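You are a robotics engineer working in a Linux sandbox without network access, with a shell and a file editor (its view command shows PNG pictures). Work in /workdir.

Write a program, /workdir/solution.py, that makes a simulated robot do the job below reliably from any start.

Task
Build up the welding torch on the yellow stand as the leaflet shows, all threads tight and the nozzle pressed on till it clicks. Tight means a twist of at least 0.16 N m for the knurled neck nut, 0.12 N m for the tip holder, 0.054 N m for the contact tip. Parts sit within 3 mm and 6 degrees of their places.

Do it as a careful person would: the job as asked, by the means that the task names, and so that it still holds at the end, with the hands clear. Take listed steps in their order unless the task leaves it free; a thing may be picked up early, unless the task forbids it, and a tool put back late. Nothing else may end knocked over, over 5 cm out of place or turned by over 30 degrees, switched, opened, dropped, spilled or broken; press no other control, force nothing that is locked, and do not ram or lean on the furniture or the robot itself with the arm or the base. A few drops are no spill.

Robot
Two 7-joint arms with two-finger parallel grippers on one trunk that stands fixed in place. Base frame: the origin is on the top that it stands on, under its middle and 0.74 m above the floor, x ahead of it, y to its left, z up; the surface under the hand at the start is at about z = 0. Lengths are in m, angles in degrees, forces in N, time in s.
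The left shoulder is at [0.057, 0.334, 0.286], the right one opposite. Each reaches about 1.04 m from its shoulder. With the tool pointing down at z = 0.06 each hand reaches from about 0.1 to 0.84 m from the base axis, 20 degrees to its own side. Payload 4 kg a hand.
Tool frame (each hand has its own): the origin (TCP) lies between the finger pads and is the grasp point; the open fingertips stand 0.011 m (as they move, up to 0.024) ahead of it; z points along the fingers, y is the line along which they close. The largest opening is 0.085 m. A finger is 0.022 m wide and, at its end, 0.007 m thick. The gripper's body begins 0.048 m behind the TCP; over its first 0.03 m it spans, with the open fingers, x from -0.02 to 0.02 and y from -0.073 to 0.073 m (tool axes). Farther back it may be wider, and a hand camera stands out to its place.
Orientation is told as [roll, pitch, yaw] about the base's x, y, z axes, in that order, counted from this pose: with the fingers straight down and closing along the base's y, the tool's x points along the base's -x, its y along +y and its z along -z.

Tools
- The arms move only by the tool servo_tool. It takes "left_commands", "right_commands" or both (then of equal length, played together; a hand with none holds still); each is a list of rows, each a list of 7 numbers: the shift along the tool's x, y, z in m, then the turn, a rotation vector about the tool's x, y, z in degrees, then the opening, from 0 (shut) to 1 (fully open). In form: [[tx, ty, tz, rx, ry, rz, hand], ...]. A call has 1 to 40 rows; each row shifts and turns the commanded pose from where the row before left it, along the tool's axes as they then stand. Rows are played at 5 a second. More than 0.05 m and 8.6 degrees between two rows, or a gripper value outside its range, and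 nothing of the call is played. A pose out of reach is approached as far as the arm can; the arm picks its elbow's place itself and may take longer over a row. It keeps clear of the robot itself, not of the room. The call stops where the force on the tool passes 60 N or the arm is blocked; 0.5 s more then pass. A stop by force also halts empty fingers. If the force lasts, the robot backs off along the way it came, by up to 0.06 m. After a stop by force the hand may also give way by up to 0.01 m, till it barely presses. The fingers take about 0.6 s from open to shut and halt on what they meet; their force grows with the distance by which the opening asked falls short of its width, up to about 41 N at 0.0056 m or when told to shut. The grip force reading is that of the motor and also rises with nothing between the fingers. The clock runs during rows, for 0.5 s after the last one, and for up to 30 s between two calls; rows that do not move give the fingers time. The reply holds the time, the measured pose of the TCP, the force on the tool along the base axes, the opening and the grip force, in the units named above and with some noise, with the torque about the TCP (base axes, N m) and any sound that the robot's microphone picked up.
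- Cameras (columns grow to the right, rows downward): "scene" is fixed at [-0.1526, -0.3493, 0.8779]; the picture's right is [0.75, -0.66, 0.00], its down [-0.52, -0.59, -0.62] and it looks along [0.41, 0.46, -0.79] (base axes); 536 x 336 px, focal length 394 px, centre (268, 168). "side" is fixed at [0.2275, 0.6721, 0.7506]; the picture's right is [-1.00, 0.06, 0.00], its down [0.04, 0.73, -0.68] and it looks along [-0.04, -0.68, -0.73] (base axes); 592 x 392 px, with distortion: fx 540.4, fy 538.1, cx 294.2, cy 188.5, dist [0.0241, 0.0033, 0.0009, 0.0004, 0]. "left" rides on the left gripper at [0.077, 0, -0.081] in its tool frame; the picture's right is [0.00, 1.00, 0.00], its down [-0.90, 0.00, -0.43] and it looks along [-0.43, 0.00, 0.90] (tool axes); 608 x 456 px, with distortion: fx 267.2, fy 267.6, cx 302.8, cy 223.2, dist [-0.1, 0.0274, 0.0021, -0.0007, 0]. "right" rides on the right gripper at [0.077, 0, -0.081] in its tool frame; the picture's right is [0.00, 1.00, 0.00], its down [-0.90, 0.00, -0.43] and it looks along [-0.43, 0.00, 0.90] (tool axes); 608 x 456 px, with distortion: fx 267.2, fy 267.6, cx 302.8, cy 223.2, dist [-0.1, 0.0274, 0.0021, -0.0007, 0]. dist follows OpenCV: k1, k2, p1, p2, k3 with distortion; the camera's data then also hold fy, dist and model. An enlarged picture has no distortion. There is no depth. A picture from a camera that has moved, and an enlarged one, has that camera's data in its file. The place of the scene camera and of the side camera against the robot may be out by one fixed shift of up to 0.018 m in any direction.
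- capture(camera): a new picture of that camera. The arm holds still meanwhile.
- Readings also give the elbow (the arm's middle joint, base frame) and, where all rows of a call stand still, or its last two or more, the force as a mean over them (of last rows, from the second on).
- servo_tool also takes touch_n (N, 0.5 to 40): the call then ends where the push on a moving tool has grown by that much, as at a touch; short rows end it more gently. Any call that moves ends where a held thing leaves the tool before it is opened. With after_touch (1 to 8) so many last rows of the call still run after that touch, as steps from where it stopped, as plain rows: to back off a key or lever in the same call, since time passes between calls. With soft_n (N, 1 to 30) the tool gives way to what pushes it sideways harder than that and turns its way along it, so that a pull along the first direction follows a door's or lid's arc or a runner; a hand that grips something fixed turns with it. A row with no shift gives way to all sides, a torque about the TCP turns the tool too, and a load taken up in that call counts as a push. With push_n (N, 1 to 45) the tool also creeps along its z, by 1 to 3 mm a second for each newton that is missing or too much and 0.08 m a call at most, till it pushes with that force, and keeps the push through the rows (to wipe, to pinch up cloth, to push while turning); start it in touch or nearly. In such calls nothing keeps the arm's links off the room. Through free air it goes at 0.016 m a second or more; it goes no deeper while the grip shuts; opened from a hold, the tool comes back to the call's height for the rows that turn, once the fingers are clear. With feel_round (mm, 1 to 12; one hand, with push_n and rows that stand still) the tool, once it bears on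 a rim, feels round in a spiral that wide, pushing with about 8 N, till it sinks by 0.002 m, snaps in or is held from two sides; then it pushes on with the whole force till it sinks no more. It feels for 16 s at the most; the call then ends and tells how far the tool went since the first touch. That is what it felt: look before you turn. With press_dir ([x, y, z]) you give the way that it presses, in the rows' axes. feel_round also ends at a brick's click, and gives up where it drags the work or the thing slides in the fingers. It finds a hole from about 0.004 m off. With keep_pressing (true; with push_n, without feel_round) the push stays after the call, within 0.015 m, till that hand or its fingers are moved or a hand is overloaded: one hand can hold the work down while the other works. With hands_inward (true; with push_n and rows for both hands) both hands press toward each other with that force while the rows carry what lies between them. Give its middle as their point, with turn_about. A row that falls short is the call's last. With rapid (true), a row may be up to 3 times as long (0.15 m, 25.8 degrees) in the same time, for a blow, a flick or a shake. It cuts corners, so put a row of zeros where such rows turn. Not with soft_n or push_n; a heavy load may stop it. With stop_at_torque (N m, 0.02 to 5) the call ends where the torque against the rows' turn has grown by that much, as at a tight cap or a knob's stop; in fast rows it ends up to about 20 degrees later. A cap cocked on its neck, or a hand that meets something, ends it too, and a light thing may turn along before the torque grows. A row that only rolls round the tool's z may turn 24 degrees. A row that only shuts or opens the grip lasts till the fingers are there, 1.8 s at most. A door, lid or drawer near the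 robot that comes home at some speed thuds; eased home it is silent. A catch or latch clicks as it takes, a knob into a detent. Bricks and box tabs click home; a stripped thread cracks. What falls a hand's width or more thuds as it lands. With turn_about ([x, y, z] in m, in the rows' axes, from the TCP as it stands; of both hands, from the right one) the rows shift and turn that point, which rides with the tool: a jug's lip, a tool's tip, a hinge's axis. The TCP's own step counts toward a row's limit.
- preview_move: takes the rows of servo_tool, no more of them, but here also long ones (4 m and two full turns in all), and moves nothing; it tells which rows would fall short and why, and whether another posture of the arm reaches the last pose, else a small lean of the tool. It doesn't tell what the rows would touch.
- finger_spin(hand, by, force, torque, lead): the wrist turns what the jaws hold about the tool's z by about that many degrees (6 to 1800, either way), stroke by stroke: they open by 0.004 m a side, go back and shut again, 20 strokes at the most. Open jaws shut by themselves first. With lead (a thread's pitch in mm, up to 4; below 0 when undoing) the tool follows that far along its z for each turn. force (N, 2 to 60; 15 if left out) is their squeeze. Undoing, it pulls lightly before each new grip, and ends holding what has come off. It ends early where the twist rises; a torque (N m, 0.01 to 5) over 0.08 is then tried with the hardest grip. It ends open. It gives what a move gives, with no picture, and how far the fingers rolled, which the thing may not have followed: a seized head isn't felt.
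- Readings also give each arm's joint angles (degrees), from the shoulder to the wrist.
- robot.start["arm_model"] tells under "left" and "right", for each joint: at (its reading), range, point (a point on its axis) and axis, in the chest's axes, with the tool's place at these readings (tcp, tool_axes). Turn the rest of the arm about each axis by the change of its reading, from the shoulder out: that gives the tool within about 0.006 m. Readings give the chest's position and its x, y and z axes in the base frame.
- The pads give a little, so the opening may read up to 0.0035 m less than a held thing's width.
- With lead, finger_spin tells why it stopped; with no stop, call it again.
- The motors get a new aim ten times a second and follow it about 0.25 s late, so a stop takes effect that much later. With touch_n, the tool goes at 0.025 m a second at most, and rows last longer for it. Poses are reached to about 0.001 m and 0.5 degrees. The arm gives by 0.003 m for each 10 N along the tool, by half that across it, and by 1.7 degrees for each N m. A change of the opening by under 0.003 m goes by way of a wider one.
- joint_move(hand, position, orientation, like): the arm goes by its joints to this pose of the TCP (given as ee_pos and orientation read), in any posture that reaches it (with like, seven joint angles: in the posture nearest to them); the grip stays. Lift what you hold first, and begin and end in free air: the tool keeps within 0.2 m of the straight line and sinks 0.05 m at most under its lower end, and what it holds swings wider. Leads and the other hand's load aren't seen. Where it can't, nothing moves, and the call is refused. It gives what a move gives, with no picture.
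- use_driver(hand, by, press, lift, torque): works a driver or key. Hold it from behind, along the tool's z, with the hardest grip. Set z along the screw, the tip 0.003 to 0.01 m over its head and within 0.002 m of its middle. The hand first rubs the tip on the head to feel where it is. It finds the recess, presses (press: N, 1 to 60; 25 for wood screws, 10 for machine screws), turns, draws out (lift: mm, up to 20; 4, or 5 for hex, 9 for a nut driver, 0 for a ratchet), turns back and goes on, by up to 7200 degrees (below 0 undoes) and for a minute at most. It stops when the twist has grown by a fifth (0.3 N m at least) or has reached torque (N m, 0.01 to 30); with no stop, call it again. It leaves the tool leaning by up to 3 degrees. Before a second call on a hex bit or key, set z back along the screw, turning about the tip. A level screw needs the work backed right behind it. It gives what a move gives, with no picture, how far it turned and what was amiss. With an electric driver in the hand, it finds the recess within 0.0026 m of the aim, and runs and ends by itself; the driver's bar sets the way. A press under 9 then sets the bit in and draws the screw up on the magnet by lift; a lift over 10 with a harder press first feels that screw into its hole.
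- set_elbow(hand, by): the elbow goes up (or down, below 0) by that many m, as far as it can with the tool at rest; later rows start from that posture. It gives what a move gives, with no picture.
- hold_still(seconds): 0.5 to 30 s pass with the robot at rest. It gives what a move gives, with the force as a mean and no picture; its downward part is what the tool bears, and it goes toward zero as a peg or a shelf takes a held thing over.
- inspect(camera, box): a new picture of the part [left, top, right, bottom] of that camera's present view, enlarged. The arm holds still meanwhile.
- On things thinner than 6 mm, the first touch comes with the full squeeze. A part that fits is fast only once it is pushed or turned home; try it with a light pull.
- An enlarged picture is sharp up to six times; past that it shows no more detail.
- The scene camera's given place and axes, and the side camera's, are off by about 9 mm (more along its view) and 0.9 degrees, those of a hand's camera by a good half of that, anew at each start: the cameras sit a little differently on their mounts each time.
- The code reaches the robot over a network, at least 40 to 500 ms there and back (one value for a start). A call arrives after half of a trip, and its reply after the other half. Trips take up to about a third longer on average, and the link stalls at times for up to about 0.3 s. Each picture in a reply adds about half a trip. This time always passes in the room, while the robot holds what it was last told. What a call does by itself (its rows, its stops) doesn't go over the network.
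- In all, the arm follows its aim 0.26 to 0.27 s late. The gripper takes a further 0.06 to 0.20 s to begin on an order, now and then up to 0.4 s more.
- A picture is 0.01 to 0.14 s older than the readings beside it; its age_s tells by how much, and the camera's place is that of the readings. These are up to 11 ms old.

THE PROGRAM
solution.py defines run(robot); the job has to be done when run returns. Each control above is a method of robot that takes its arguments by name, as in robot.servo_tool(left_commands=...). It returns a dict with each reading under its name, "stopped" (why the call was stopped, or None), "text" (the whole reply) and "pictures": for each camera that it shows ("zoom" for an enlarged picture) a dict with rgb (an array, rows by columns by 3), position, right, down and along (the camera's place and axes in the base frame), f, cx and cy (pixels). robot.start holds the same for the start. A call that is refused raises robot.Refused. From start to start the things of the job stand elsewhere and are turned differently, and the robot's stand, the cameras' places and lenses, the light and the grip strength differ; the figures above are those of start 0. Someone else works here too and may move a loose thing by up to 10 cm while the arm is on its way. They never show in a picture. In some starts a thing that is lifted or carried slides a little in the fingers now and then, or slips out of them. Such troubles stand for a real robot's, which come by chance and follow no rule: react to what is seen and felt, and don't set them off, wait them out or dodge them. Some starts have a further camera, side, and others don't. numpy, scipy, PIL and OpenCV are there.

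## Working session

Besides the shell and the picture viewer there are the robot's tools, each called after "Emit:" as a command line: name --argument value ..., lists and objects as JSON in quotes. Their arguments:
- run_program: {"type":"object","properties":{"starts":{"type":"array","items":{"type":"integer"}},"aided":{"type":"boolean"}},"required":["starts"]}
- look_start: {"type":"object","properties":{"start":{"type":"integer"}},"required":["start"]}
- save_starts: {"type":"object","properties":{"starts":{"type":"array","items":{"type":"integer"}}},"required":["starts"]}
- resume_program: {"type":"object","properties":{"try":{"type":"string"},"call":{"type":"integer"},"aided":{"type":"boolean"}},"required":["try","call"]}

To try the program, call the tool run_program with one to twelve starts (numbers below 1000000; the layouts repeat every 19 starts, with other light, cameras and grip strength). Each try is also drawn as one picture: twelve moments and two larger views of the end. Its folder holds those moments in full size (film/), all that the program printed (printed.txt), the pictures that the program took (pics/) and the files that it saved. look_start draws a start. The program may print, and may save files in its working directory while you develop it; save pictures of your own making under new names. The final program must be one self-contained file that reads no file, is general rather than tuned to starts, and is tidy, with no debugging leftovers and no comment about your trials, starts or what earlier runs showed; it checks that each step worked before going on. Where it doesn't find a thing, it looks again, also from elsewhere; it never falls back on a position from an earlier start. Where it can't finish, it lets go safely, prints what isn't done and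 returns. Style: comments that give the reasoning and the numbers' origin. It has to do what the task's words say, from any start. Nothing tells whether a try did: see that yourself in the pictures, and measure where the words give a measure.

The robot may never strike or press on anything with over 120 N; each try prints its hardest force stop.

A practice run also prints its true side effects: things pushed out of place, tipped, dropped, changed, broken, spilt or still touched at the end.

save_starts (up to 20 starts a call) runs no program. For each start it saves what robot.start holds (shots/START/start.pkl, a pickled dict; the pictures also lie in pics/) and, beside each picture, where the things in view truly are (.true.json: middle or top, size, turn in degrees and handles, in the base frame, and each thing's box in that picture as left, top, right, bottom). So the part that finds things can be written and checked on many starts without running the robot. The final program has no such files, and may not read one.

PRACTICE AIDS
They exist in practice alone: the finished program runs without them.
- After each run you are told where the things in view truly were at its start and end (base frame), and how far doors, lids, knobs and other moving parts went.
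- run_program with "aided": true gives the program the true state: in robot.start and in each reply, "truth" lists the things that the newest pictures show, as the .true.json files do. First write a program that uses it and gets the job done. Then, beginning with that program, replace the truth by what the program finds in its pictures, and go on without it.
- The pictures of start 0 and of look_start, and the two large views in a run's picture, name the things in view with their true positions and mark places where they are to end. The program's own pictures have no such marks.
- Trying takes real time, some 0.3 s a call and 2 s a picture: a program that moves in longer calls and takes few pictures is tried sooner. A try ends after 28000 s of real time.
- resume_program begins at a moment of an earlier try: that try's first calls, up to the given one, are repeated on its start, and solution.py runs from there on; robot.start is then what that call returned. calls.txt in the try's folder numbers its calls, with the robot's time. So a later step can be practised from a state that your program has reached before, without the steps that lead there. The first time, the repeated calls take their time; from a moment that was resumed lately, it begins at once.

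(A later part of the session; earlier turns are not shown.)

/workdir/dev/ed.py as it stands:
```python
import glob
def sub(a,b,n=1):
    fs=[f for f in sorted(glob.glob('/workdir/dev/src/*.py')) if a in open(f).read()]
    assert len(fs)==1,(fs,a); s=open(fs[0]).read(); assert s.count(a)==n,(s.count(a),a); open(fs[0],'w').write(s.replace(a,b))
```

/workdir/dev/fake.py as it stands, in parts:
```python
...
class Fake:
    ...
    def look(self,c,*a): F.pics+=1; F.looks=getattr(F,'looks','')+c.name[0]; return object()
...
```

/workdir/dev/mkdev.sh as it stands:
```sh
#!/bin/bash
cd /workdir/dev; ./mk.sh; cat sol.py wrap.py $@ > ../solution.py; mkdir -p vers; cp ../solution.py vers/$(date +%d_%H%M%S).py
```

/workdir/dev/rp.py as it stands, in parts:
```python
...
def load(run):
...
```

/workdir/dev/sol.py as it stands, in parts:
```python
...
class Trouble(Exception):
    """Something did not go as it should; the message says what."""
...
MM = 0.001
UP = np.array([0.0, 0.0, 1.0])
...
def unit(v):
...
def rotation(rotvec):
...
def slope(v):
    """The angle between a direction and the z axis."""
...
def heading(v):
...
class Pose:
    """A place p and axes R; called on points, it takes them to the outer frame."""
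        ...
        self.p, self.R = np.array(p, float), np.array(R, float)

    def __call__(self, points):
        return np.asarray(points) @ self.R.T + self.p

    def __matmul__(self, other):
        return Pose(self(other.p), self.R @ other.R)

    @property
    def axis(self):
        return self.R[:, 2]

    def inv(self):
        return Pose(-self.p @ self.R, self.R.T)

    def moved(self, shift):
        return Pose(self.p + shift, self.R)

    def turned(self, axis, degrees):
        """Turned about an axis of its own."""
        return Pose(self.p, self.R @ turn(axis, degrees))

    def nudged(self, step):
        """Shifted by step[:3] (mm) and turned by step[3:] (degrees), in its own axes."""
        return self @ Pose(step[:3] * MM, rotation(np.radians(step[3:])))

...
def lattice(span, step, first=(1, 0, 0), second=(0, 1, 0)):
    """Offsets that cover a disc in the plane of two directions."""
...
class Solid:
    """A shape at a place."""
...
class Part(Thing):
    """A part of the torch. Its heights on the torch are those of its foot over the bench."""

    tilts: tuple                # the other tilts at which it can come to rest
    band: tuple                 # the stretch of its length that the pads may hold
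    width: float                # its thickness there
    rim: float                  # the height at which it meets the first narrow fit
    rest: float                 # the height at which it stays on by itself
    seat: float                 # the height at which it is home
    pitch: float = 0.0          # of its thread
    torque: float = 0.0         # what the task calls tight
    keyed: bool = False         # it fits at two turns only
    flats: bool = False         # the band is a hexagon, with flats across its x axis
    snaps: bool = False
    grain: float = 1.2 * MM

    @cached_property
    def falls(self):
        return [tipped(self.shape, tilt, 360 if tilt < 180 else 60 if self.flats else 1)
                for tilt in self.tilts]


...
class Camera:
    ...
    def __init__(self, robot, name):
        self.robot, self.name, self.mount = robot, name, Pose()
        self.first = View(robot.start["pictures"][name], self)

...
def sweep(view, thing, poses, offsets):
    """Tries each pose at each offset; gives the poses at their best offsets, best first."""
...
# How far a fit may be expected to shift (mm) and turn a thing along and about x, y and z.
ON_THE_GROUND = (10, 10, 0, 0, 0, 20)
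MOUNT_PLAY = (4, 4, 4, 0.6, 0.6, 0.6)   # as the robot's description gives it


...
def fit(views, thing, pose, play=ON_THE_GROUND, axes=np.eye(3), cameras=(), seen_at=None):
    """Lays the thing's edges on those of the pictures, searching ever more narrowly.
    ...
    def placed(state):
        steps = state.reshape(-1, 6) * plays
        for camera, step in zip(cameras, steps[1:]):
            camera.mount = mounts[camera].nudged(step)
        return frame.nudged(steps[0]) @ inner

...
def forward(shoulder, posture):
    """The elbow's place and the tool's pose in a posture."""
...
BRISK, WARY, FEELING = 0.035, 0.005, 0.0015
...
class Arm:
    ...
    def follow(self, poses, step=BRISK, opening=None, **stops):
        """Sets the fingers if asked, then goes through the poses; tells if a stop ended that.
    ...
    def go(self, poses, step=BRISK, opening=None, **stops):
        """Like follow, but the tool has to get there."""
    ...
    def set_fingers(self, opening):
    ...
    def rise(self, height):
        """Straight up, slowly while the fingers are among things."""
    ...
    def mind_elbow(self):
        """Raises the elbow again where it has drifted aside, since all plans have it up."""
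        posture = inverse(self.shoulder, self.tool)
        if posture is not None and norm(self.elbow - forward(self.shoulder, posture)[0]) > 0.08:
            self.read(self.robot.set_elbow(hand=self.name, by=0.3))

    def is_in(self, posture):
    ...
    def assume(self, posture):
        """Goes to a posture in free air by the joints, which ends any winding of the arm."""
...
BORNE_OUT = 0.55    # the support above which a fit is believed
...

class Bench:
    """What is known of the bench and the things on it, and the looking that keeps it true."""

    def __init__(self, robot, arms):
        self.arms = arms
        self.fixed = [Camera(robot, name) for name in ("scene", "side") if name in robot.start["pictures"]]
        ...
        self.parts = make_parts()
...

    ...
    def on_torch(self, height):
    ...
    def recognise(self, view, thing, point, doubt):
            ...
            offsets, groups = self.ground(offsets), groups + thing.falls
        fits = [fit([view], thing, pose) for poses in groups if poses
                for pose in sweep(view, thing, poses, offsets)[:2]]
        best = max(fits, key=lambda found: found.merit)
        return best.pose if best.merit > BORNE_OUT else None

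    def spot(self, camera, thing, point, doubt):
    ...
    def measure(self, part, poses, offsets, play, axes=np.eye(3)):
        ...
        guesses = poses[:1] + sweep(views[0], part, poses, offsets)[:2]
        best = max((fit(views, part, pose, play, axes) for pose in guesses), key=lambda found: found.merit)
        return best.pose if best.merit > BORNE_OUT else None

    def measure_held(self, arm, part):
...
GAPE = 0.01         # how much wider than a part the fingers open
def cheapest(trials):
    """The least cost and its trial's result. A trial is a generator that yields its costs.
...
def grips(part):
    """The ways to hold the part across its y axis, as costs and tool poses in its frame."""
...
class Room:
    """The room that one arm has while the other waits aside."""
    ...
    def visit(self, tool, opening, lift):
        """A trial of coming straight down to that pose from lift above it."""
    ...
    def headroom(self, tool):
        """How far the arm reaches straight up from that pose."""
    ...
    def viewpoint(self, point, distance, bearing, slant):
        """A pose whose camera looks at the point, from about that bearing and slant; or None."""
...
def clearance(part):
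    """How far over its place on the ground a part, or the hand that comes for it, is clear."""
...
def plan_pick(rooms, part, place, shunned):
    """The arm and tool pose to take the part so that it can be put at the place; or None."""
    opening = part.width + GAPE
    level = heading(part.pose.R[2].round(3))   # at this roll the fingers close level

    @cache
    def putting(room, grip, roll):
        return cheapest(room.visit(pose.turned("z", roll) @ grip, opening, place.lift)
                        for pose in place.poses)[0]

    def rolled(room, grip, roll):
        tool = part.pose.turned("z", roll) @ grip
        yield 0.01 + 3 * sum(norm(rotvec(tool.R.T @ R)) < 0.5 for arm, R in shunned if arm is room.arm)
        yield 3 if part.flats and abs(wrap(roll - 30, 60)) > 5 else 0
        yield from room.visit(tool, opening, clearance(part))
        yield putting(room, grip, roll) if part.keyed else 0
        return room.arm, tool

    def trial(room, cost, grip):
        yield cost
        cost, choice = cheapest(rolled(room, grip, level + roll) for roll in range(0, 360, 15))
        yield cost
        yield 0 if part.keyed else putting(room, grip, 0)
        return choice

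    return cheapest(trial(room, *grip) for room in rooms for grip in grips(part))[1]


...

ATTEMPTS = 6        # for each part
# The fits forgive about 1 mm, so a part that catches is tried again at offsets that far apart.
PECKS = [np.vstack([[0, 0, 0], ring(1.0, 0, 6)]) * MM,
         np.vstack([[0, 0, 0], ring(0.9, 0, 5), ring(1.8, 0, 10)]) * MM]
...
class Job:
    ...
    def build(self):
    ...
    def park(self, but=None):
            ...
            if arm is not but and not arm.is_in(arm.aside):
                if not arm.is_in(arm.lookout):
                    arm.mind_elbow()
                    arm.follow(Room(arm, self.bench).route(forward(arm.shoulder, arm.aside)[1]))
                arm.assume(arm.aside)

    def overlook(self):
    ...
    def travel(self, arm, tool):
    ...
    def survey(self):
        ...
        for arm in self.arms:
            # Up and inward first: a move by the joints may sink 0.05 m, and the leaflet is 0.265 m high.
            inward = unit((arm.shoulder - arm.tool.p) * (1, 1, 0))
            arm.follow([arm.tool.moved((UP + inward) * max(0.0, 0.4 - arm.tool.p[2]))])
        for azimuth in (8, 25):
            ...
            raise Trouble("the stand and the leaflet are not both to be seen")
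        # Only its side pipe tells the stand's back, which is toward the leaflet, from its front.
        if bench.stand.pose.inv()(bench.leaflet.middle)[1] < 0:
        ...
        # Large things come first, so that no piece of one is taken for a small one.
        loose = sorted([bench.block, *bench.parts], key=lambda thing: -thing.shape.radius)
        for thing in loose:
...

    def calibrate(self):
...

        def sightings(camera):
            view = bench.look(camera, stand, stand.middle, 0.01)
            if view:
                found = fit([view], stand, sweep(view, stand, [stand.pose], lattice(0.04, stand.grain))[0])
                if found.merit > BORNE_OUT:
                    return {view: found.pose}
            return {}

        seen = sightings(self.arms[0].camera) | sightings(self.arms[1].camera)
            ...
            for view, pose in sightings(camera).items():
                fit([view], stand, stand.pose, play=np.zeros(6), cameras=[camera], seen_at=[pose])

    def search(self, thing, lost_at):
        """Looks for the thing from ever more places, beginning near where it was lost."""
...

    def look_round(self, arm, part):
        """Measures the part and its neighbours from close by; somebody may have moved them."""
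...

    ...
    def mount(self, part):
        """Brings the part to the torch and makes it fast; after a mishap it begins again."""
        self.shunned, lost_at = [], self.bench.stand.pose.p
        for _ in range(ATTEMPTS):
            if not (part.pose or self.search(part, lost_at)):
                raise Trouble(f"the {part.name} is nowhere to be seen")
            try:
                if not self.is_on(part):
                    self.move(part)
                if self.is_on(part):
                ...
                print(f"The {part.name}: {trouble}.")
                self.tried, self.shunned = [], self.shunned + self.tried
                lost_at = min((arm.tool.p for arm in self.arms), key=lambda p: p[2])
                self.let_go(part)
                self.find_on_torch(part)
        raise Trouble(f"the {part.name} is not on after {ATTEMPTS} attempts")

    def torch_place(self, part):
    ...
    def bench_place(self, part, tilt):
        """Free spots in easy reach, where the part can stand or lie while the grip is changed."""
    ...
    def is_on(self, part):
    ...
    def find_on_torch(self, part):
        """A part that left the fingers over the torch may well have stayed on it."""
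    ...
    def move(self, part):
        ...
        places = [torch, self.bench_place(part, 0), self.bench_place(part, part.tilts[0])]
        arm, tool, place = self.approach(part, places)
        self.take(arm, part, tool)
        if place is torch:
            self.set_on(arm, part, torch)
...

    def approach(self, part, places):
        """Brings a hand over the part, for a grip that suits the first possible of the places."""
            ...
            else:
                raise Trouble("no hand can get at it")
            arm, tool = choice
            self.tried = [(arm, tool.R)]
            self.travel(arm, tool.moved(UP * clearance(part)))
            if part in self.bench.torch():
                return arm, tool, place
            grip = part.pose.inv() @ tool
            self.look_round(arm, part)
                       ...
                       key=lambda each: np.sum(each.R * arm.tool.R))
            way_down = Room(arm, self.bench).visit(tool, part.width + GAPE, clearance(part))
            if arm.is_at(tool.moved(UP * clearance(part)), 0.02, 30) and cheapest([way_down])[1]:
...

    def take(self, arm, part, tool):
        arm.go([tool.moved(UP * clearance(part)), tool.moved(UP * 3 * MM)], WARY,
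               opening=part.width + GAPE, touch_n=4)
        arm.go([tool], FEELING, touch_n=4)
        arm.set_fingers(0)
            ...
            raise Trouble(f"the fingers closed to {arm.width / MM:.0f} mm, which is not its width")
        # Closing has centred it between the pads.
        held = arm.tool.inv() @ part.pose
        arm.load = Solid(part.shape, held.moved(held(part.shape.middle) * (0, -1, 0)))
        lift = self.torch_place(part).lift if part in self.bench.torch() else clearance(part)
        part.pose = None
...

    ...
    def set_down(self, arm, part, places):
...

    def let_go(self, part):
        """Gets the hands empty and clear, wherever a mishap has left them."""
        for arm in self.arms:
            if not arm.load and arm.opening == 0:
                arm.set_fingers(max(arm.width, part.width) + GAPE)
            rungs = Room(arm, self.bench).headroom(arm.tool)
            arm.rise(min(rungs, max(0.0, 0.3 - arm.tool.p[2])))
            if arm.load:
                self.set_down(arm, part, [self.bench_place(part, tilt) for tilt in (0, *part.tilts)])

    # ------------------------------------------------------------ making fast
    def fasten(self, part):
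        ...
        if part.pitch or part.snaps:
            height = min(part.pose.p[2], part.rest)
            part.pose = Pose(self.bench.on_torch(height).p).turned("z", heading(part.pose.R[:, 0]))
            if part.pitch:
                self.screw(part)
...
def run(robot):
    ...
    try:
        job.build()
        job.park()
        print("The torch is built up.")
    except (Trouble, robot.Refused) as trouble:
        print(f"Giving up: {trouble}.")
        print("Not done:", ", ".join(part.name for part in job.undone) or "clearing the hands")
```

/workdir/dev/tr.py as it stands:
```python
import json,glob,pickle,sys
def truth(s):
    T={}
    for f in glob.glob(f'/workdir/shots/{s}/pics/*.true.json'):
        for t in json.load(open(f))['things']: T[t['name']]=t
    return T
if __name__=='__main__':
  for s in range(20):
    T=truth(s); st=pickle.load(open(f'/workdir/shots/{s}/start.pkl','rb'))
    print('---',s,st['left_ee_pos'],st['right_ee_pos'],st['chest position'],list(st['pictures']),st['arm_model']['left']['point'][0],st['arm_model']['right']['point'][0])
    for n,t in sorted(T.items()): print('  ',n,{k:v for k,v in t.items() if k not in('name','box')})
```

View /workdir/dev/m.png

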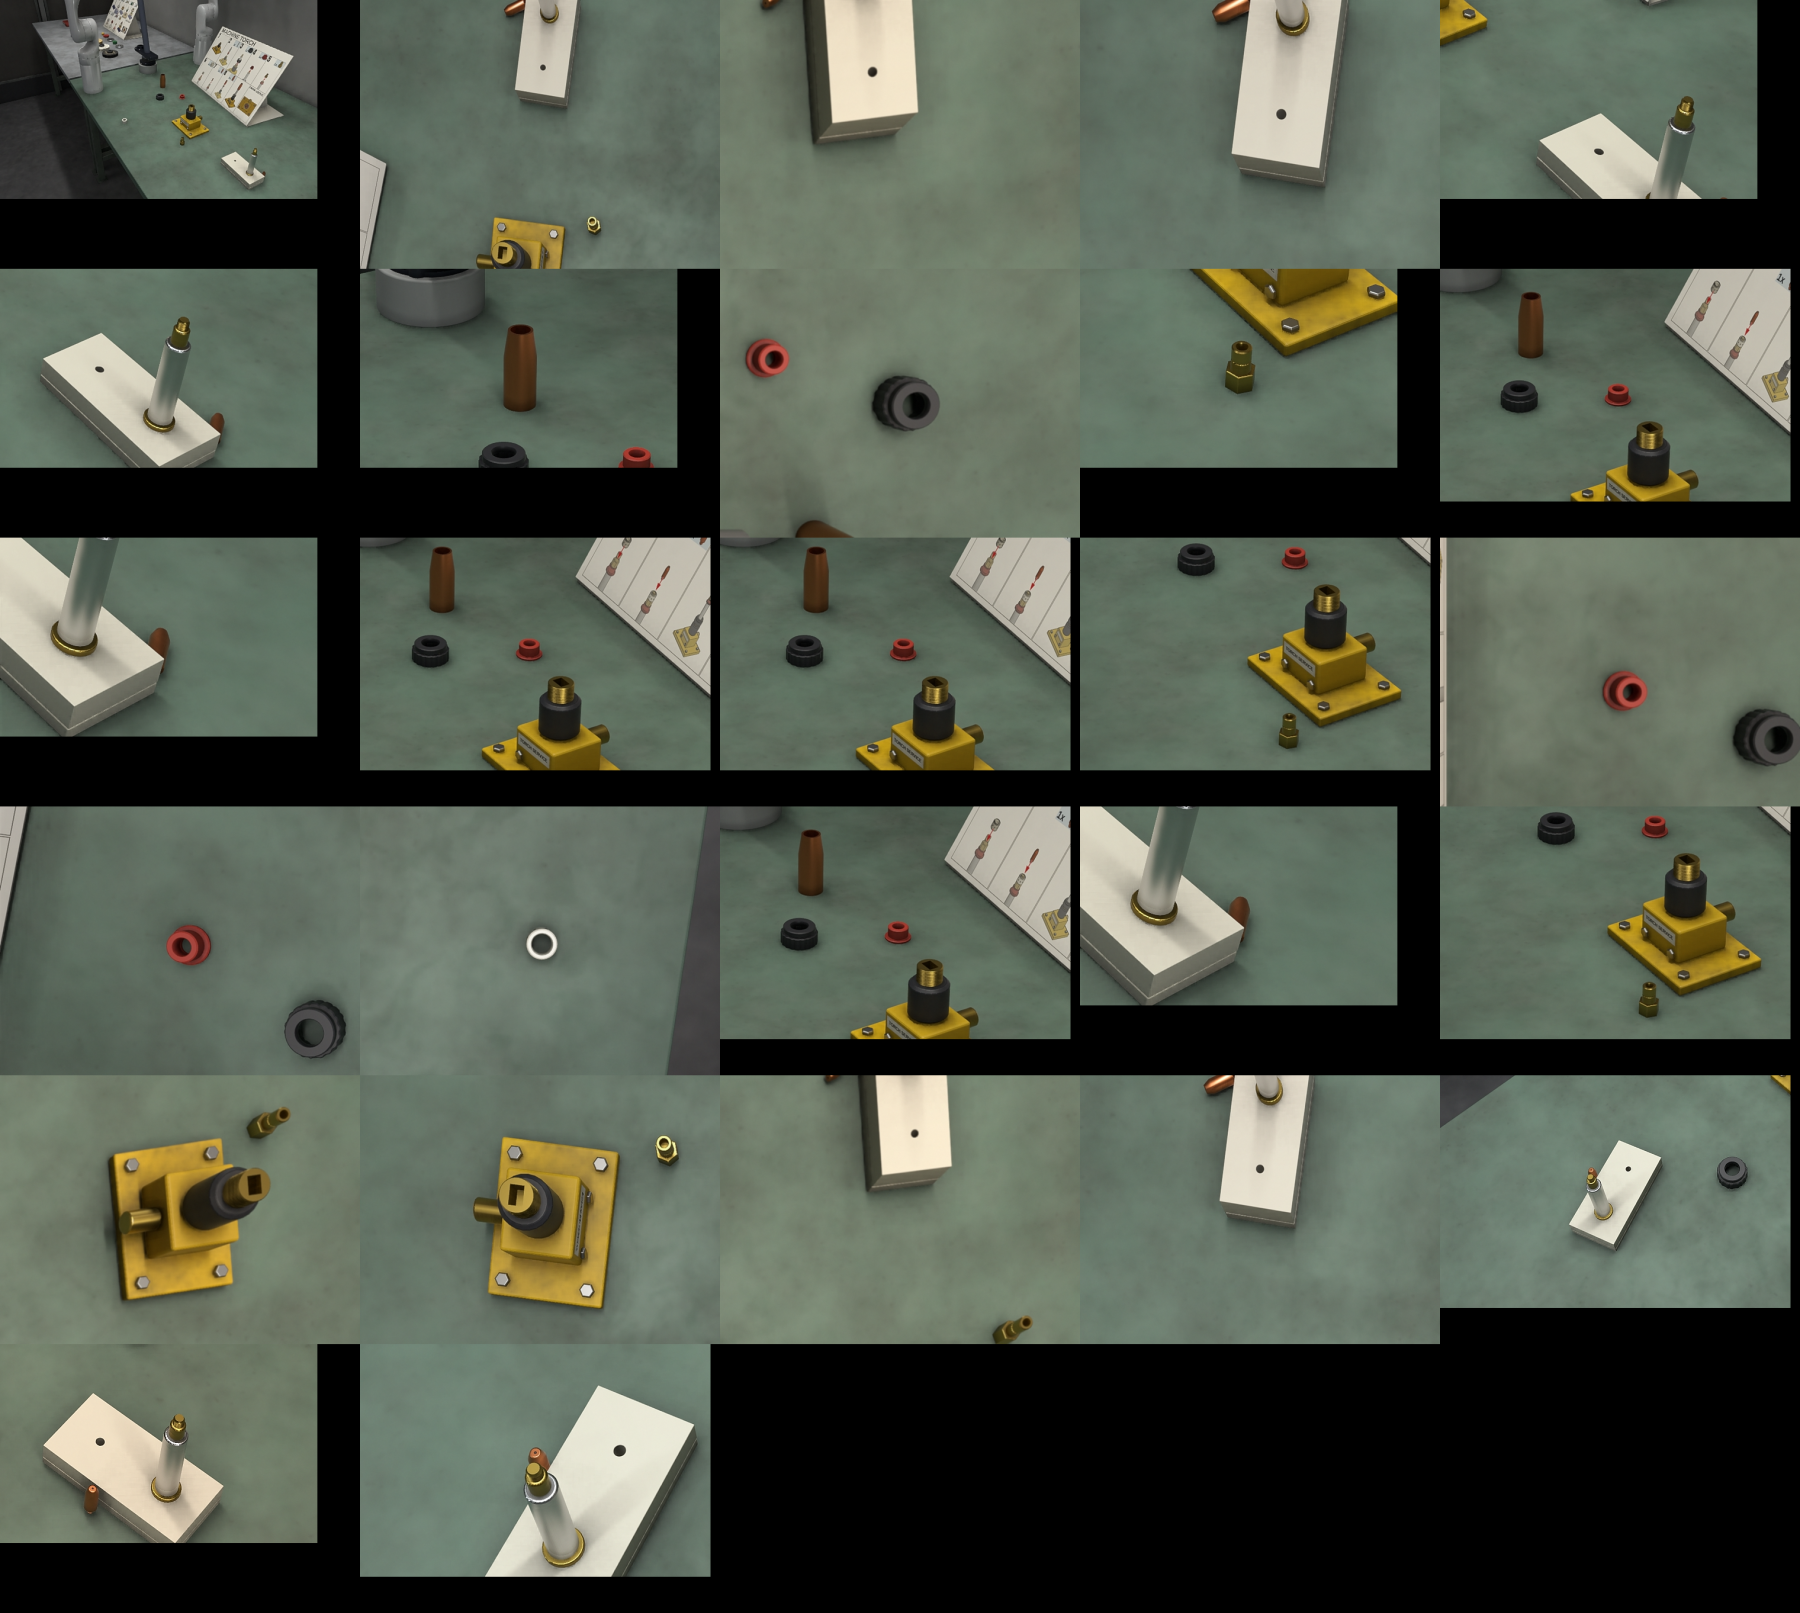

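```bash
cd /workdir/dev; export OMP_NUM_THREADS=1 OPENBLAS_NUM_THREADS=1; cat > e1.py <<'EOF'
from ed import sub
# 1. loose fits till a camera is calibrated
sub('''        self.robot, self.name, self.mount = robot, name, Pose()
''','''        self.robot, self.name, self.mount, self.calibrated = robot, name, Pose(), False
''')
sub('''ON_THE_GROUND = (10, 10, 0, 0, 0, 20)
''','''ON_THE_GROUND = (10, 10, 0, 0, 0, 20)
SEEMINGLY = (10, 10, 10, 1, 1, 20)      # takes up the error of a camera not yet calibrated
''')
sub('''        fits = [fit([view], thing, pose) for poses in groups if poses
                for pose in sweep(view, thing, poses, offsets)[:2]]
        best = max(fits, key=lambda found: found.merit)
        return best.pose if best.merit > BORNE_OUT else None
''','''        play = ON_THE_GROUND if view.camera.calibrated else SEEMINGLY
        return best_of(fit([view], thing, pose, play) for poses in groups if poses
                       for pose in sweep(view, thing, poses, offsets)[:2])
''')
sub('''        best = max((fit(views, part, pose, play, axes) for pose in guesses), key=lambda found: found.merit)
        return best.pose if best.merit > BORNE_OUT else None
''','''        return best_of(fit(views, part, pose, play, axes) for pose in guesses)
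''')
sub('''

class Bench:
''','''

def best_of(fits):
    """The pose of the best fit, if that is to be believed."""
    best = max(fits, key=lambda found: found.merit)
    return best.pose if best.merit > BORNE_OUT else None


class Bench:
''')
sub('''            view = bench.look(camera, stand, stand.middle, 0.01)
            if view:
                found = fit([view], stand, sweep(view, stand, [stand.pose], lattice(0.04, stand.grain))[0])
                if found.merit > BORNE_OUT:
                    return {view: found.pose}
            return {}
''','''            if view := bench.look(camera, stand, stand.middle, 0.015):
                guesses = sweep(view, stand, [stand.pose], lattice(0.06, stand.grain))
                if pose := best_of(fit([view], stand, guess, SEEMINGLY) for guess in guesses):
                    return {view: pose}
            return {}
''')
sub('''                fit([view], stand, stand.pose, play=np.zeros(6), cameras=[camera], seen_at=[pose])
''','''                fit([view], stand, stand.pose, play=np.zeros(6), cameras=[camera], seen_at=[pose])
        bench.cameras = [camera for camera in bench.cameras if camera.calibrated]
''')
sub('''            camera.mount = mounts[camera].nudged(step)
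''','''            camera.mount, camera.calibrated = mounts[camera].nudged(step), True
''')
sub('''        # Only its side pipe tells''','''        for thing in (bench.stand, bench.leaflet):
            thing.pose = thing.pose.upright(0)
        # Only its side pipe tells''')
sub('''    def nudged(self, step):''','''    def upright(self, height):
        """Set straight, at that height."""
        return Pose((*self.p[:2], height)).turned("z", heading(self.R[:, 0]))

    def nudged(self, step):''')
sub('''            height = min(part.pose.p[2], part.rest)
            part.pose = Pose(self.bench.on_torch(height).p).turned("z", heading(part.pose.R[:, 0]))
''','''            part.pose = Pose(self.bench.stand.pose.p, part.pose.R).upright(min(part.pose.p[2], part.rest))
''')
sub("key=lambda thing: -thing.shape.radius)","key=lambda thing: -np.ptp(thing.shape.box, 0).prod())")
# 2. skewed grips
sub('''    """The arm and tool pose to take the part so that it can be put at the place; or None."""
    opening = part.width + GAPE
    level = heading(part.pose.R[2].round(3))   # at this roll the fingers close level

    @cache
    def putting(room, grip, roll):
        return cheapest(room.visit(pose.turned("z", roll) @ grip, opening, place.lift)
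                        for pose in place.poses)[0]

    def rolled(room, grip, roll):
        tool = part.pose.turned("z", roll) @ grip
''','''    """Arm, tool pose and opening to take the part so that it can be put at the place; or None."""
    level = heading(part.pose.R[2].round(3))   # at this roll the fingers close level
    # In a tight spot the fingers may come askew to a free part; closing, they set it straight.
    skews, waist = (0,) if part.keyed or part.pose.p[2] > 0.05 else (0, -12, 12, -24, 24), Pose(part.waist)

    @cache
    def putting(room, grip, roll):
        return cheapest(room.visit(pose.turned("z", roll) @ grip, part.width + GAPE, place.lift)
                        for pose in place.poses)[0]

    def rolled(room, grip, skew, roll):
        tool = part.pose.turned("z", roll) @ waist.turned("x", skew) @ waist.inv() @ grip
        opening = part.width + GAPE + part.shape.radius * math.radians(abs(skew))
''')
sub('''        return room.arm, tool

    def trial(room, cost, grip):
        yield cost
        cost, choice = cheapest(rolled(room, grip, level + roll) for roll in range(0, 360, 15))
''','''        return room.arm, tool, opening

    def trial(room, skew, cost, grip):
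        yield cost + abs(skew) / 3
        cost, choice = cheapest(rolled(room, grip, skew, level + roll) for roll in range(0, 360, 15))
''')
sub('''        yield 0 if part.keyed else putting(room, grip, 0)
        return choice

    return cheapest(trial(room, *grip) for room in rooms for grip in grips(part))[1]
''','''        yield 0 if part.keyed else putting(room, grip, 0)
        return choice

    return cheapest(trial(room, skew, *grip) for room in rooms for skew in skews for grip in grips(part))[1]
''')
sub('''    @cached_property
    def falls(self):''','''    @property
    def waist(self):
        return UP * np.mean(self.band)

    @cached_property
    def falls(self):''')
sub('''        arm, tool, place = self.approach(part, places)
        self.take(arm, part, tool)
''','''        arm, tool, opening, place = self.approach(part, places)
        self.take(arm, part, tool, opening)
''')
sub('''            else:
                raise Trouble("no hand can get at it")
            arm, tool = choice
''','''            else:
                self.look_closely(part)
                raise Trouble("no hand can get at it")
            arm, tool, opening = choice
''')
sub('''                return arm, tool, place
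            grip''','''                return arm, tool, opening, place
            grip''')
sub("visit(tool, part.width + GAPE, clearance(part))","visit(tool, opening, clearance(part))")
sub('''                return arm, tool, place
        raise''','''                return arm, tool, opening, place
        raise''')
sub('''    def take(self, arm, part, tool):
        arm.go([tool.moved(UP * clearance(part)), tool.moved(UP * 3 * MM)], WARY,
               opening=part.width + GAPE, touch_n=4)
''','''    def take(self, arm, part, tool, opening):
        arm.go([tool.moved(UP * clearance(part)), tool.moved(UP * 3 * MM)], WARY, opening, touch_n=4)
''')
sub('''        # Closing has centred it between the pads.
        held = arm.tool.inv() @ part.pose
        arm.load = Solid(part.shape, held.moved(held(part.shape.middle) * (0, -1, 0)))
''','''        # Closing has laid it along the pads, midway between them.
        held = arm.tool.inv() @ part.pose
        R = rotation(np.cross(held.axis, unit(held.axis * (1, 0, 1)))) @ held.R
        arm.load = Solid(part.shape, Pose(held(part.waist) * (1, 0, 1) - R @ part.waist, R))
''')
sub('''    def look_round(self, arm, part):''','''    def look_closely(self, part):
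        """Looks at the part from above, since from afar it may have been seen wrongly."""
        for arm in sorted(self.arms, key=lambda arm: norm(arm.shoulder - part.middle)):
            if tool := Room(arm, self.bench).viewpoint(part.middle, 0.25, heading(arm.shoulder - part.middle), 10):
                self.travel(arm, tool)
                self.look_round(arm, part)
                return

    def look_round(self, arm, part):''')
# 3. parking and the elbow
sub('''                if not arm.is_in(arm.lookout):
                    arm.mind_elbow()
                    arm.follow(Room(arm, self.bench).route(forward(arm.shoulder, arm.aside)[1]))
                arm.assume(arm.aside)
''','''                if arm.tool.p[2] < ALOFT:
                    route = Room(arm, self.bench).route(forward(arm.shoulder, arm.aside)[1])
                    arm.follow(itertools.takewhile(lambda tool: tool.p[2] < ALOFT + BRISK, route))
                arm.assume(arm.aside)
''')
sub('''            # Up and inward first: a move by the joints may sink 0.05 m, and the leaflet is 0.265 m high.
''','')
sub("max(0.0, 0.4 - arm.tool.p[2])","max(0.0, ALOFT - arm.tool.p[2])")
sub('''ATTEMPTS = 6        # for each part
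''','''ATTEMPTS = 6        # for each part
ALOFT = 0.38        # a move by the joints may sink 0.05 m, and the leaflet is 0.265 m high
''')
sub('''        arm.mind_elbow()
        arm.go(Room(arm, self.bench).route(tool))
        arm.mind_elbow()
''','''        arm.mind_elbow()
        arm.go(Room(arm, self.bench).route(tool))
''')
sub("forward(self.shoulder, posture)[0]) > 0.08","forward(self.shoulder, posture)[0]) > 0.15")
# recovery
sub('''        self.shunned, lost_at = [], self.bench.stand.pose.p
        for _ in range(ATTEMPTS):
            if not (part.pose or self.search(part, lost_at)):
                raise Trouble(f"the {part.name} is nowhere to be seen")
            try:
                if not self.is_on(part):
''','''        self.shunned, lost_at, mishap = [], self.bench.stand.pose.p, False
        for _ in range(ATTEMPTS):
            try:
                if mishap:
                    self.let_go()
                    self.find_on_torch(part)
                    mishap = False
                if not (part.pose or self.search(part, lost_at)):
                    break
                if not self.is_on(part):
''')
sub('''                self.tried, self.shunned = [], self.shunned + self.tried
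                lost_at = min((arm.tool.p for arm in self.arms), key=lambda p: p[2])
                self.let_go(part)
                self.find_on_torch(part)
        raise Trouble(f"the {part.name} is not on after {ATTEMPTS} attempts")
''','''                self.tried, self.shunned, mishap = [], self.shunned + self.tried, True
                lost_at = min((arm.tool.p for arm in self.arms), key=lambda p: p[2])
        raise Trouble(f"the {part.name} " + ("will not go on" if part.pose else "is nowhere to be seen"))
''')
sub('''    def let_go(self, part):
        """Gets the hands empty and clear, wherever a mishap has left them."""
        for arm in self.arms:
            if not arm.load and arm.opening == 0:
                arm.set_fingers(max(arm.width, part.width) + GAPE)
            rungs = Room(arm, self.bench).headroom(arm.tool)
            arm.rise(min(rungs, max(0.0, 0.3 - arm.tool.p[2])))
            if arm.load:
                self.set_down(arm, part, [self.bench_place(part, tilt) for tilt in (0, *part.tilts)])
''','''    def let_go(self):
        """Gets the hands empty and clear, wherever a mishap has left them."""
        part = self.undone[0]
        for arm in self.arms:
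            if not arm.load and arm.opening == 0:
                arm.set_fingers(max(arm.width, part.width) + GAPE)
            if arm.tool.p[2] < 0.3:
                arm.rise(min(Room(arm, self.bench).headroom(arm.tool), 0.3 - arm.tool.p[2]))
            if arm.load:
                tilts = (0, *part.tilts, slope((arm.tool @ arm.load.pose).axis))
                self.set_down(arm, part, [self.bench_place(part, tilt) for tilt in tilts])
''')
sub('''        job.build()
        job.park()
        print("The torch is built up.")
    except (Trouble, robot.Refused) as trouble:
        print(f"Giving up: {trouble}.")
        print("Not done:", ", ".join(part.name for part in job.undone) or "clearing the hands")
''','''        job.build()
        print("The torch is built up.")
    except (Trouble, robot.Refused) as trouble:
        print(f"Giving up: {trouble}. Not done:", ", ".join(part.name for part in job.undone))
    if job.bench.stand.pose:   # till that is found, the arms stay drawn in
        try:
            if job.undone:
                job.let_go()
            job.park()
        except (Trouble, robot.Refused) as trouble:
            print(f"The hands are not clear: {trouble}.")
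''')
EOF
python3 e1.py; ./mkdev.sh; python3 - <<'EOF'
import json
s=json.load(open('stands.json')); s['14']=[[0.5391,-0.11,0],0]; json.dump(s,open('stands.json','w'))
EOF
grep -n "CAL" ../runs/018_start9/printed.txt; (timeout 500 python3 fake.py 9 > f9.txt 2>&1 &) ; timeout 500 python3 fake.py 14; sleep 5; cat f9.txt
```

```text
5:CAL [ 0.5395 -0.1079  0.    ] 0.07 
## 14 [neck r 30 z107 0s] [nut r 30 z27 4s] <r -20 arc 300 4s> [insulator r 0 z30 1s] [holder r 0 z28 0s] <r 0 arc 240 0s> [diffuser r 0 z28 1s] [tip r 0 z33 2s] <r 0 arc 285 0s> [nozzle r -10 z66 1s] 
   The torch is built up. lrllrrrrss sim 719 calls 206 pics 64 cpu 17
```

Emit:
run_program --starts '[5,12]' --aided true

```text
start 5: the program ran to its end; ended at 913 s after 621 calls; force stops 0; side effects: none; picture: runs/019_start5/film.png
truly, at the start (base frame, m): torch neck middle [0.703, -0.017, 0.065], turned 10.0 degrees; insulator middle [0.103, -0.19, 0.007], turned -106.0 degrees; gas diffuser middle [0.335, -0.239, 0.007], turned 18.0 degrees; knurled neck nut middle [0.257, -0.147, 0.01], turned -156.0 degrees; tip holder middle [0.672, -0.186, 0.014], turned -135.0 degrees; contact tip middle [0.736, -0.191, 0.016], turned -109.0 degrees; gas nozzle middle [0.432, -0.014, 0.034], turned -65.0 degrees; leaflet middle [0.496, 0.222, 0.133], turned -1.0 degrees
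truly, at the end (base frame, m): torch neck middle [0.518, -0.282, 0.01], turned -149.0 degrees; insulator middle [0.103, -0.19, 0.007], turned -106.0 degrees; gas diffuser middle [0.335, -0.239, 0.007], turned 18.0 degrees; knurled neck nut middle [0.257, -0.147, 0.01], turned -156.0 degrees; tip holder middle [0.672, -0.186, 0.014], turned -135.0 degrees; contact tip middle [0.736, -0.191, 0.016], turned -109.0 degrees; gas nozzle middle [0.431, -0.012, 0.034], turned -61.0 degrees; leaflet middle [0.496, 0.222, 0.133], turned -1.0 degrees
ri OK s0.68 sh1.00 c0.87 alt0.00 [ 0.679  -0.0205  0.012 ] tilt0.0 err [5.  1.5 0. ] T0 0.3s
 #599 t881 reco neck le NO s0.04 sh0.94 c0.00 alt0.00 [ 0.6499 -0.0132  0.065 ] tilt0.0 err [131.9 268.8  55. ] T92 0.2s
 #600 t881 reco neck le NO s0.05 sh0.93 c0.00 alt0.00 [ 0.7089 -0.0211  0.065 ] tilt0.0 err [190.9 260.9  55. ] T92 0.2s
 #601 t881 reco neck ri NO s0.05 sh0.95 c0.00 alt0.00 [ 0.6543 -0.0211  0.065 ] tilt0.0 err [136.3 260.9  55. ] T92 0.2s
 #602 t881 reco neck ri NO s0.06 sh0.94 c0.00 alt0.00 [ 0.7086 -0.0113  0.065 ] tilt0.0 err [190.6 270.7  55. ] T92 0.2s
 #603 t881 reco neck sc NO s0.05 sh0.91 c0.00 alt0.00 [ 0.6433 -0.0326  0.065 ] tilt0.0 err [125.3 249.4  55. ] T92 0.2s
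 #604 t881 reco neck sc NO s0.07 sh0.92 c0.00 alt0.00 [ 0.7061 -0.0171  0.065 ] tilt0.0 err [188.1 264.9  55. ] T92 0.2s
 #605 t881 reco neck si NO s0.04 sh0.91 c0.00 alt0.00 [ 0.6376 -0.0269  0.065 ] tilt0.0 err [119.6 255.1  55. ] T92 0.2s
 #606 t881 reco neck si NO s0.05 sh0.91 c0.00 alt0.00 [ 0.7016 -0.0181  0.065 ] tilt0.0 err [183.6 263.9  55. ] T92 0.2s
 #607 t881 reco neck sc NO s0.44 sh1.00 c0.17 alt0.25 [ 0.5317 -0.2934  0.0097] tilt92.0 err [ 13.7 -11.4  -0.3] T92 0.9s
 #608 t881 reco neck si NO s0.36 sh1.00 c0.17 alt0.12 [ 0.5344 -0.299   0.0097] tilt92.0 err [ 16.4 -17.   -0.3] T92 0.8s
 #609 t881 reco neck le NO s0.39 sh0.96 c0.94 alt0.30 [ 0.4457 -0.0652  0.0193] tilt92.0 err [-72.3 216.8   9.3] T92 1.4s
 #610 t881 reco neck ri NO s0.41 sh1.00 c0.91 alt0.33 [ 0.4457 -0.1493  0.0193] tilt92.0 err [-72.3 132.7   9.3] T92 1.2s
 #611 t881 reco neck le NO s0.17 sh1.00 c0.00 alt0.00 [ 0.6049 -0.02    0.041 ] tilt0.0 err [ 86.9 262.   31. ] T92 1.3s
 #612 t881 reco neck ri NO s0.14 sh0.92 c0.00 alt0.00 [ 0.6232 -0.051   0.041 ] tilt0.0 err [105.2 231.   31. ] T92 1.4s
 #616 t906 reco block le OK s0.78 sh1.00 c0.79 alt0.00 [ 0.6774 -0.0215  0.012 ] tilt0.0 err [3.4 0.5 0. ] T0 0.2s
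 #617 t906 reco neck le NO s0.03 sh0.94 c0.00 alt0.00 [ 0.6591 -0.0349  0.065 ] tilt0.0 err [141.1 247.1  55. ] T92 0.1s
 #618 t906 reco neck le NO s0.06 sh0.93 c0.00 alt0.00 [ 0.7058 -0.0131  0.065 ] tilt0.0 err [187.8 268.9  55. ] T92 0.1s
 #619 t906 reco neck le OK s0.78 sh1.00 c0.18 alt0.00 [ 0.5205 -0.2826  0.0097] tilt92.0 err [ 2.5 -0.6 -0.3] T92 0.7s
The torch neck: it does not stay where it was seen.
Giving up: the torch neck will not go on. Not done: torch neck, knurled neck nut, insulator, tip holder, gas diffuser, contact tip, gas nozzle
real 1305 cpu 180 sim 913.3 calls 622

start 12: the program ran to its end; ended at 606 s after 249 calls; force stops 0; side effects: none; picture: runs/019_start12/film.png
truly, at the start (base frame, m): torch neck middle [0.213, -0.487, 0.065], turned -115.0 degrees; insulator middle [0.342, 0.026, 0.007], turned -74.0 degrees; gas diffuser middle [0.098, 0.145, 0.007], turned 27.0 degrees; knurled neck nut middle [0.185, 0.257, 0.01], turned -110.0 degrees; tip holder middle [0.244, -0.325, 0.014], turned -70.0 degrees; contact tip middle [0.167, -0.3, 0.016], turned 40.0 degrees; gas nozzle middle [0.216, 0.119, 0.034], turned 8.0 degrees; leaflet middle [0.482, -0.247, 0.133], turned -79.0 degrees; nylon block middle [0.226, -0.46, 0.012], turned -115.0 degrees
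truly, at the end (base frame, m): torch neck middle [0.364, -0.186, 0.01], turned 13.0 degrees; insulator middle [0.342, 0.026, 0.007], turned -74.0 degrees; gas diffuser middle [0.098, 0.145, 0.007], turned 27.0 degrees; knurled neck nut middle [0.185, 0.257, 0.01], turned -110.0 degrees; tip holder middle [0.244, -0.325, 0.014], turned -70.0 degrees; contact tip middle [0.167, -0.3, 0.016], turned 40.0 degrees; gas nozzle middle [0.216, 0.119, 0.034], turned 8.0 degrees
23 reco block ri OK s0.93 sh0.66 c0.64 alt0.00 [ 0.2264 -0.4622  0.012 ] tilt0.0 err [ 0.4 -2.2  0. ] T0 0.3s
 #184 t423 reco neck ri NO s0.07 sh0.74 c0.00 alt0.00 [ 0.2151 -0.4753  0.065 ] tilt0.0 err [-148.9 -289.3   55. ] T92 0.2s
 #185 t423 reco neck ri NO s0.00 sh0.00 c0.00 alt0.00 [ 0.2204 -0.4302  0.065 ] tilt0.0 err [-143.6 -244.2   55. ] T92 1.2s
 #190 t439 reco neck le NO s0.40 sh1.00 c0.95 alt0.28 [ 0.2006 -0.1322  0.0193] tilt92.0 err [-163.4   53.8    9.3] T92 1.2s
 #196 t459 reco block ri NO s0.33 sh0.66 c0.58 alt0.00 [0.2206 0.5225 0.012 ] tilt0.0 err [ -5.4 982.5   0. ] T0 0.3s
 #202 t483 reco block le OK s0.89 sh0.29 c0.31 alt0.00 [ 0.1861 -0.4736  0.012 ] tilt0.0 err [-39.9 -13.6   0. ] T0 0.3s
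 #203 t483 reco neck le NO s0.00 sh0.00 c0.00 alt0.00 [ 0.2221 -0.4516  0.041 ] tilt0.0 err [-141.9 -265.6   31. ] T92 1.2s
 #208 t500 reco block ri OK s0.82 sh0.42 c0.42 alt0.00 [ 0.225  -0.4592  0.012 ] tilt0.0 err [-1.   0.8  0. ] T0 0.3s
 #209 t500 reco neck ri NO s0.00 sh0.00 c0.00 alt0.00 [ 0.3004 -0.1765  0.041 ] tilt0.0 err [-63.6   9.5  31. ] T92 1.1s
 #210 t500 reco neck ri NO s0.12 sh0.14 c0.00 alt0.00 [ 0.2621 -0.4877  0.041 ] tilt0.0 err [-101.9 -301.7   31. ] T92 1.2s
 #213 t509 reco block ri NO s0.00 sh0.00 c0.00 alt0.00 [ 0.2492 -0.4856  0.012 ] tilt0.0 err [ 23.2 -25.6  -0. ] T0 0.3s
 #214 t509 reco block ri NO s0.16 sh0.89 c0.00 alt0.00 [ 0.2641 -0.7746  0.012 ] tilt0.0 err [  38.1 -314.6    0. ] T0 0.3s
 #215 t509 reco neck ri NO s0.00 sh0.00 c0.00 alt0.00 [ 0.235  -0.5152  0.041 ] tilt0.0 err [-129.  -329.2   31. ] T92 1.1s
 #220 t520 reco neck le NO s0.36 sh0.68 c0.05 alt0.00 [ 0.3658 -0.0736  0.041 ] tilt0.0 err [  1.8 112.4  31. ] T92 0.8s
 #221 t520 reco neck le NO s0.27 sh1.00 c0.86 alt0.26 [ 0.278  -0.0823  0.0506] tilt0.0 err [-86.  103.7  40.6] T92 1.3s
 #227 t540 reco block ri NO s0.40 sh1.00 c0.88 alt0.00 [0.1006 0.5431 0.012 ] tilt0.0 err [-125.4 1003.1    0. ] T0 0.3s
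 #232 t555 reco neck le NO s0.00 sh0.00 c0.00 alt0.00 [ 0.2124 -0.0725  0.041 ] tilt0.0 err [-151.6  113.5   31. ] T92 1.2s
 #237 t566 reco block ri NO s0.53 sh0.14 c0.00 alt0.00 [ 0.4125 -0.772   0.012 ] tilt0.0 err [ 186.5 -312.     0. ] T0 0.3s
 #242 t576 reco neck le NO s0.27 sh0.83 c0.17 alt0.01 [ 0.2564 -0.215   0.0097] tilt92.0 err [-107.6  -29.    -0.3] T92 1.3s
Giving up: the torch neck is nowhere to be seen. Not done: torch neck, knurled neck nut, insulator, tip holder, gas diffuser, contact tip, gas nozzle
real 685 cpu 64 sim 605.5 calls 250
```

```bash
cd /workdir/dev; cat f9.txt
```

```text
## 9 [neck r -30 z107 0s] [nut r -30 z27 9s] <r -20 arc 300 4s> [insulator r 0 z30 1s] [holder r 0 z31 0s] <r 0 arc 240 0s> [diffuser r 10 z30 1s] [tip NONE 6s] [tip NONE 6s] [tip NONE 6s] 
   The contact tip: no hand can get at it. [tip NONE 8s] [tip NONE 8s] [tip NONE 8s] 
   The contact tip: no hand can get at it. [tip NONE 8s] [tip NONE 8s] [tip NONE 8s] 
   The contact tip: no hand can get at it. [tip NONE 9s] [tip NONE 8s] [tip NONE 7s] 
   The contact tip: no hand can get at it. [tip NONE 7s] [tip NONE 7s] [tip NONE 7s] 
   The contact tip: no hand can get at it. [tip NONE 8s] [tip NONE 8s] [tip NONE 8s] 
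   The contact tip: no hand can get at it. 
   Giving up: the contact tip will not go on. Not done: contact tip, gas nozzle lrllllrrrrss sim 536 calls 157 pics 58 cpu 151
```

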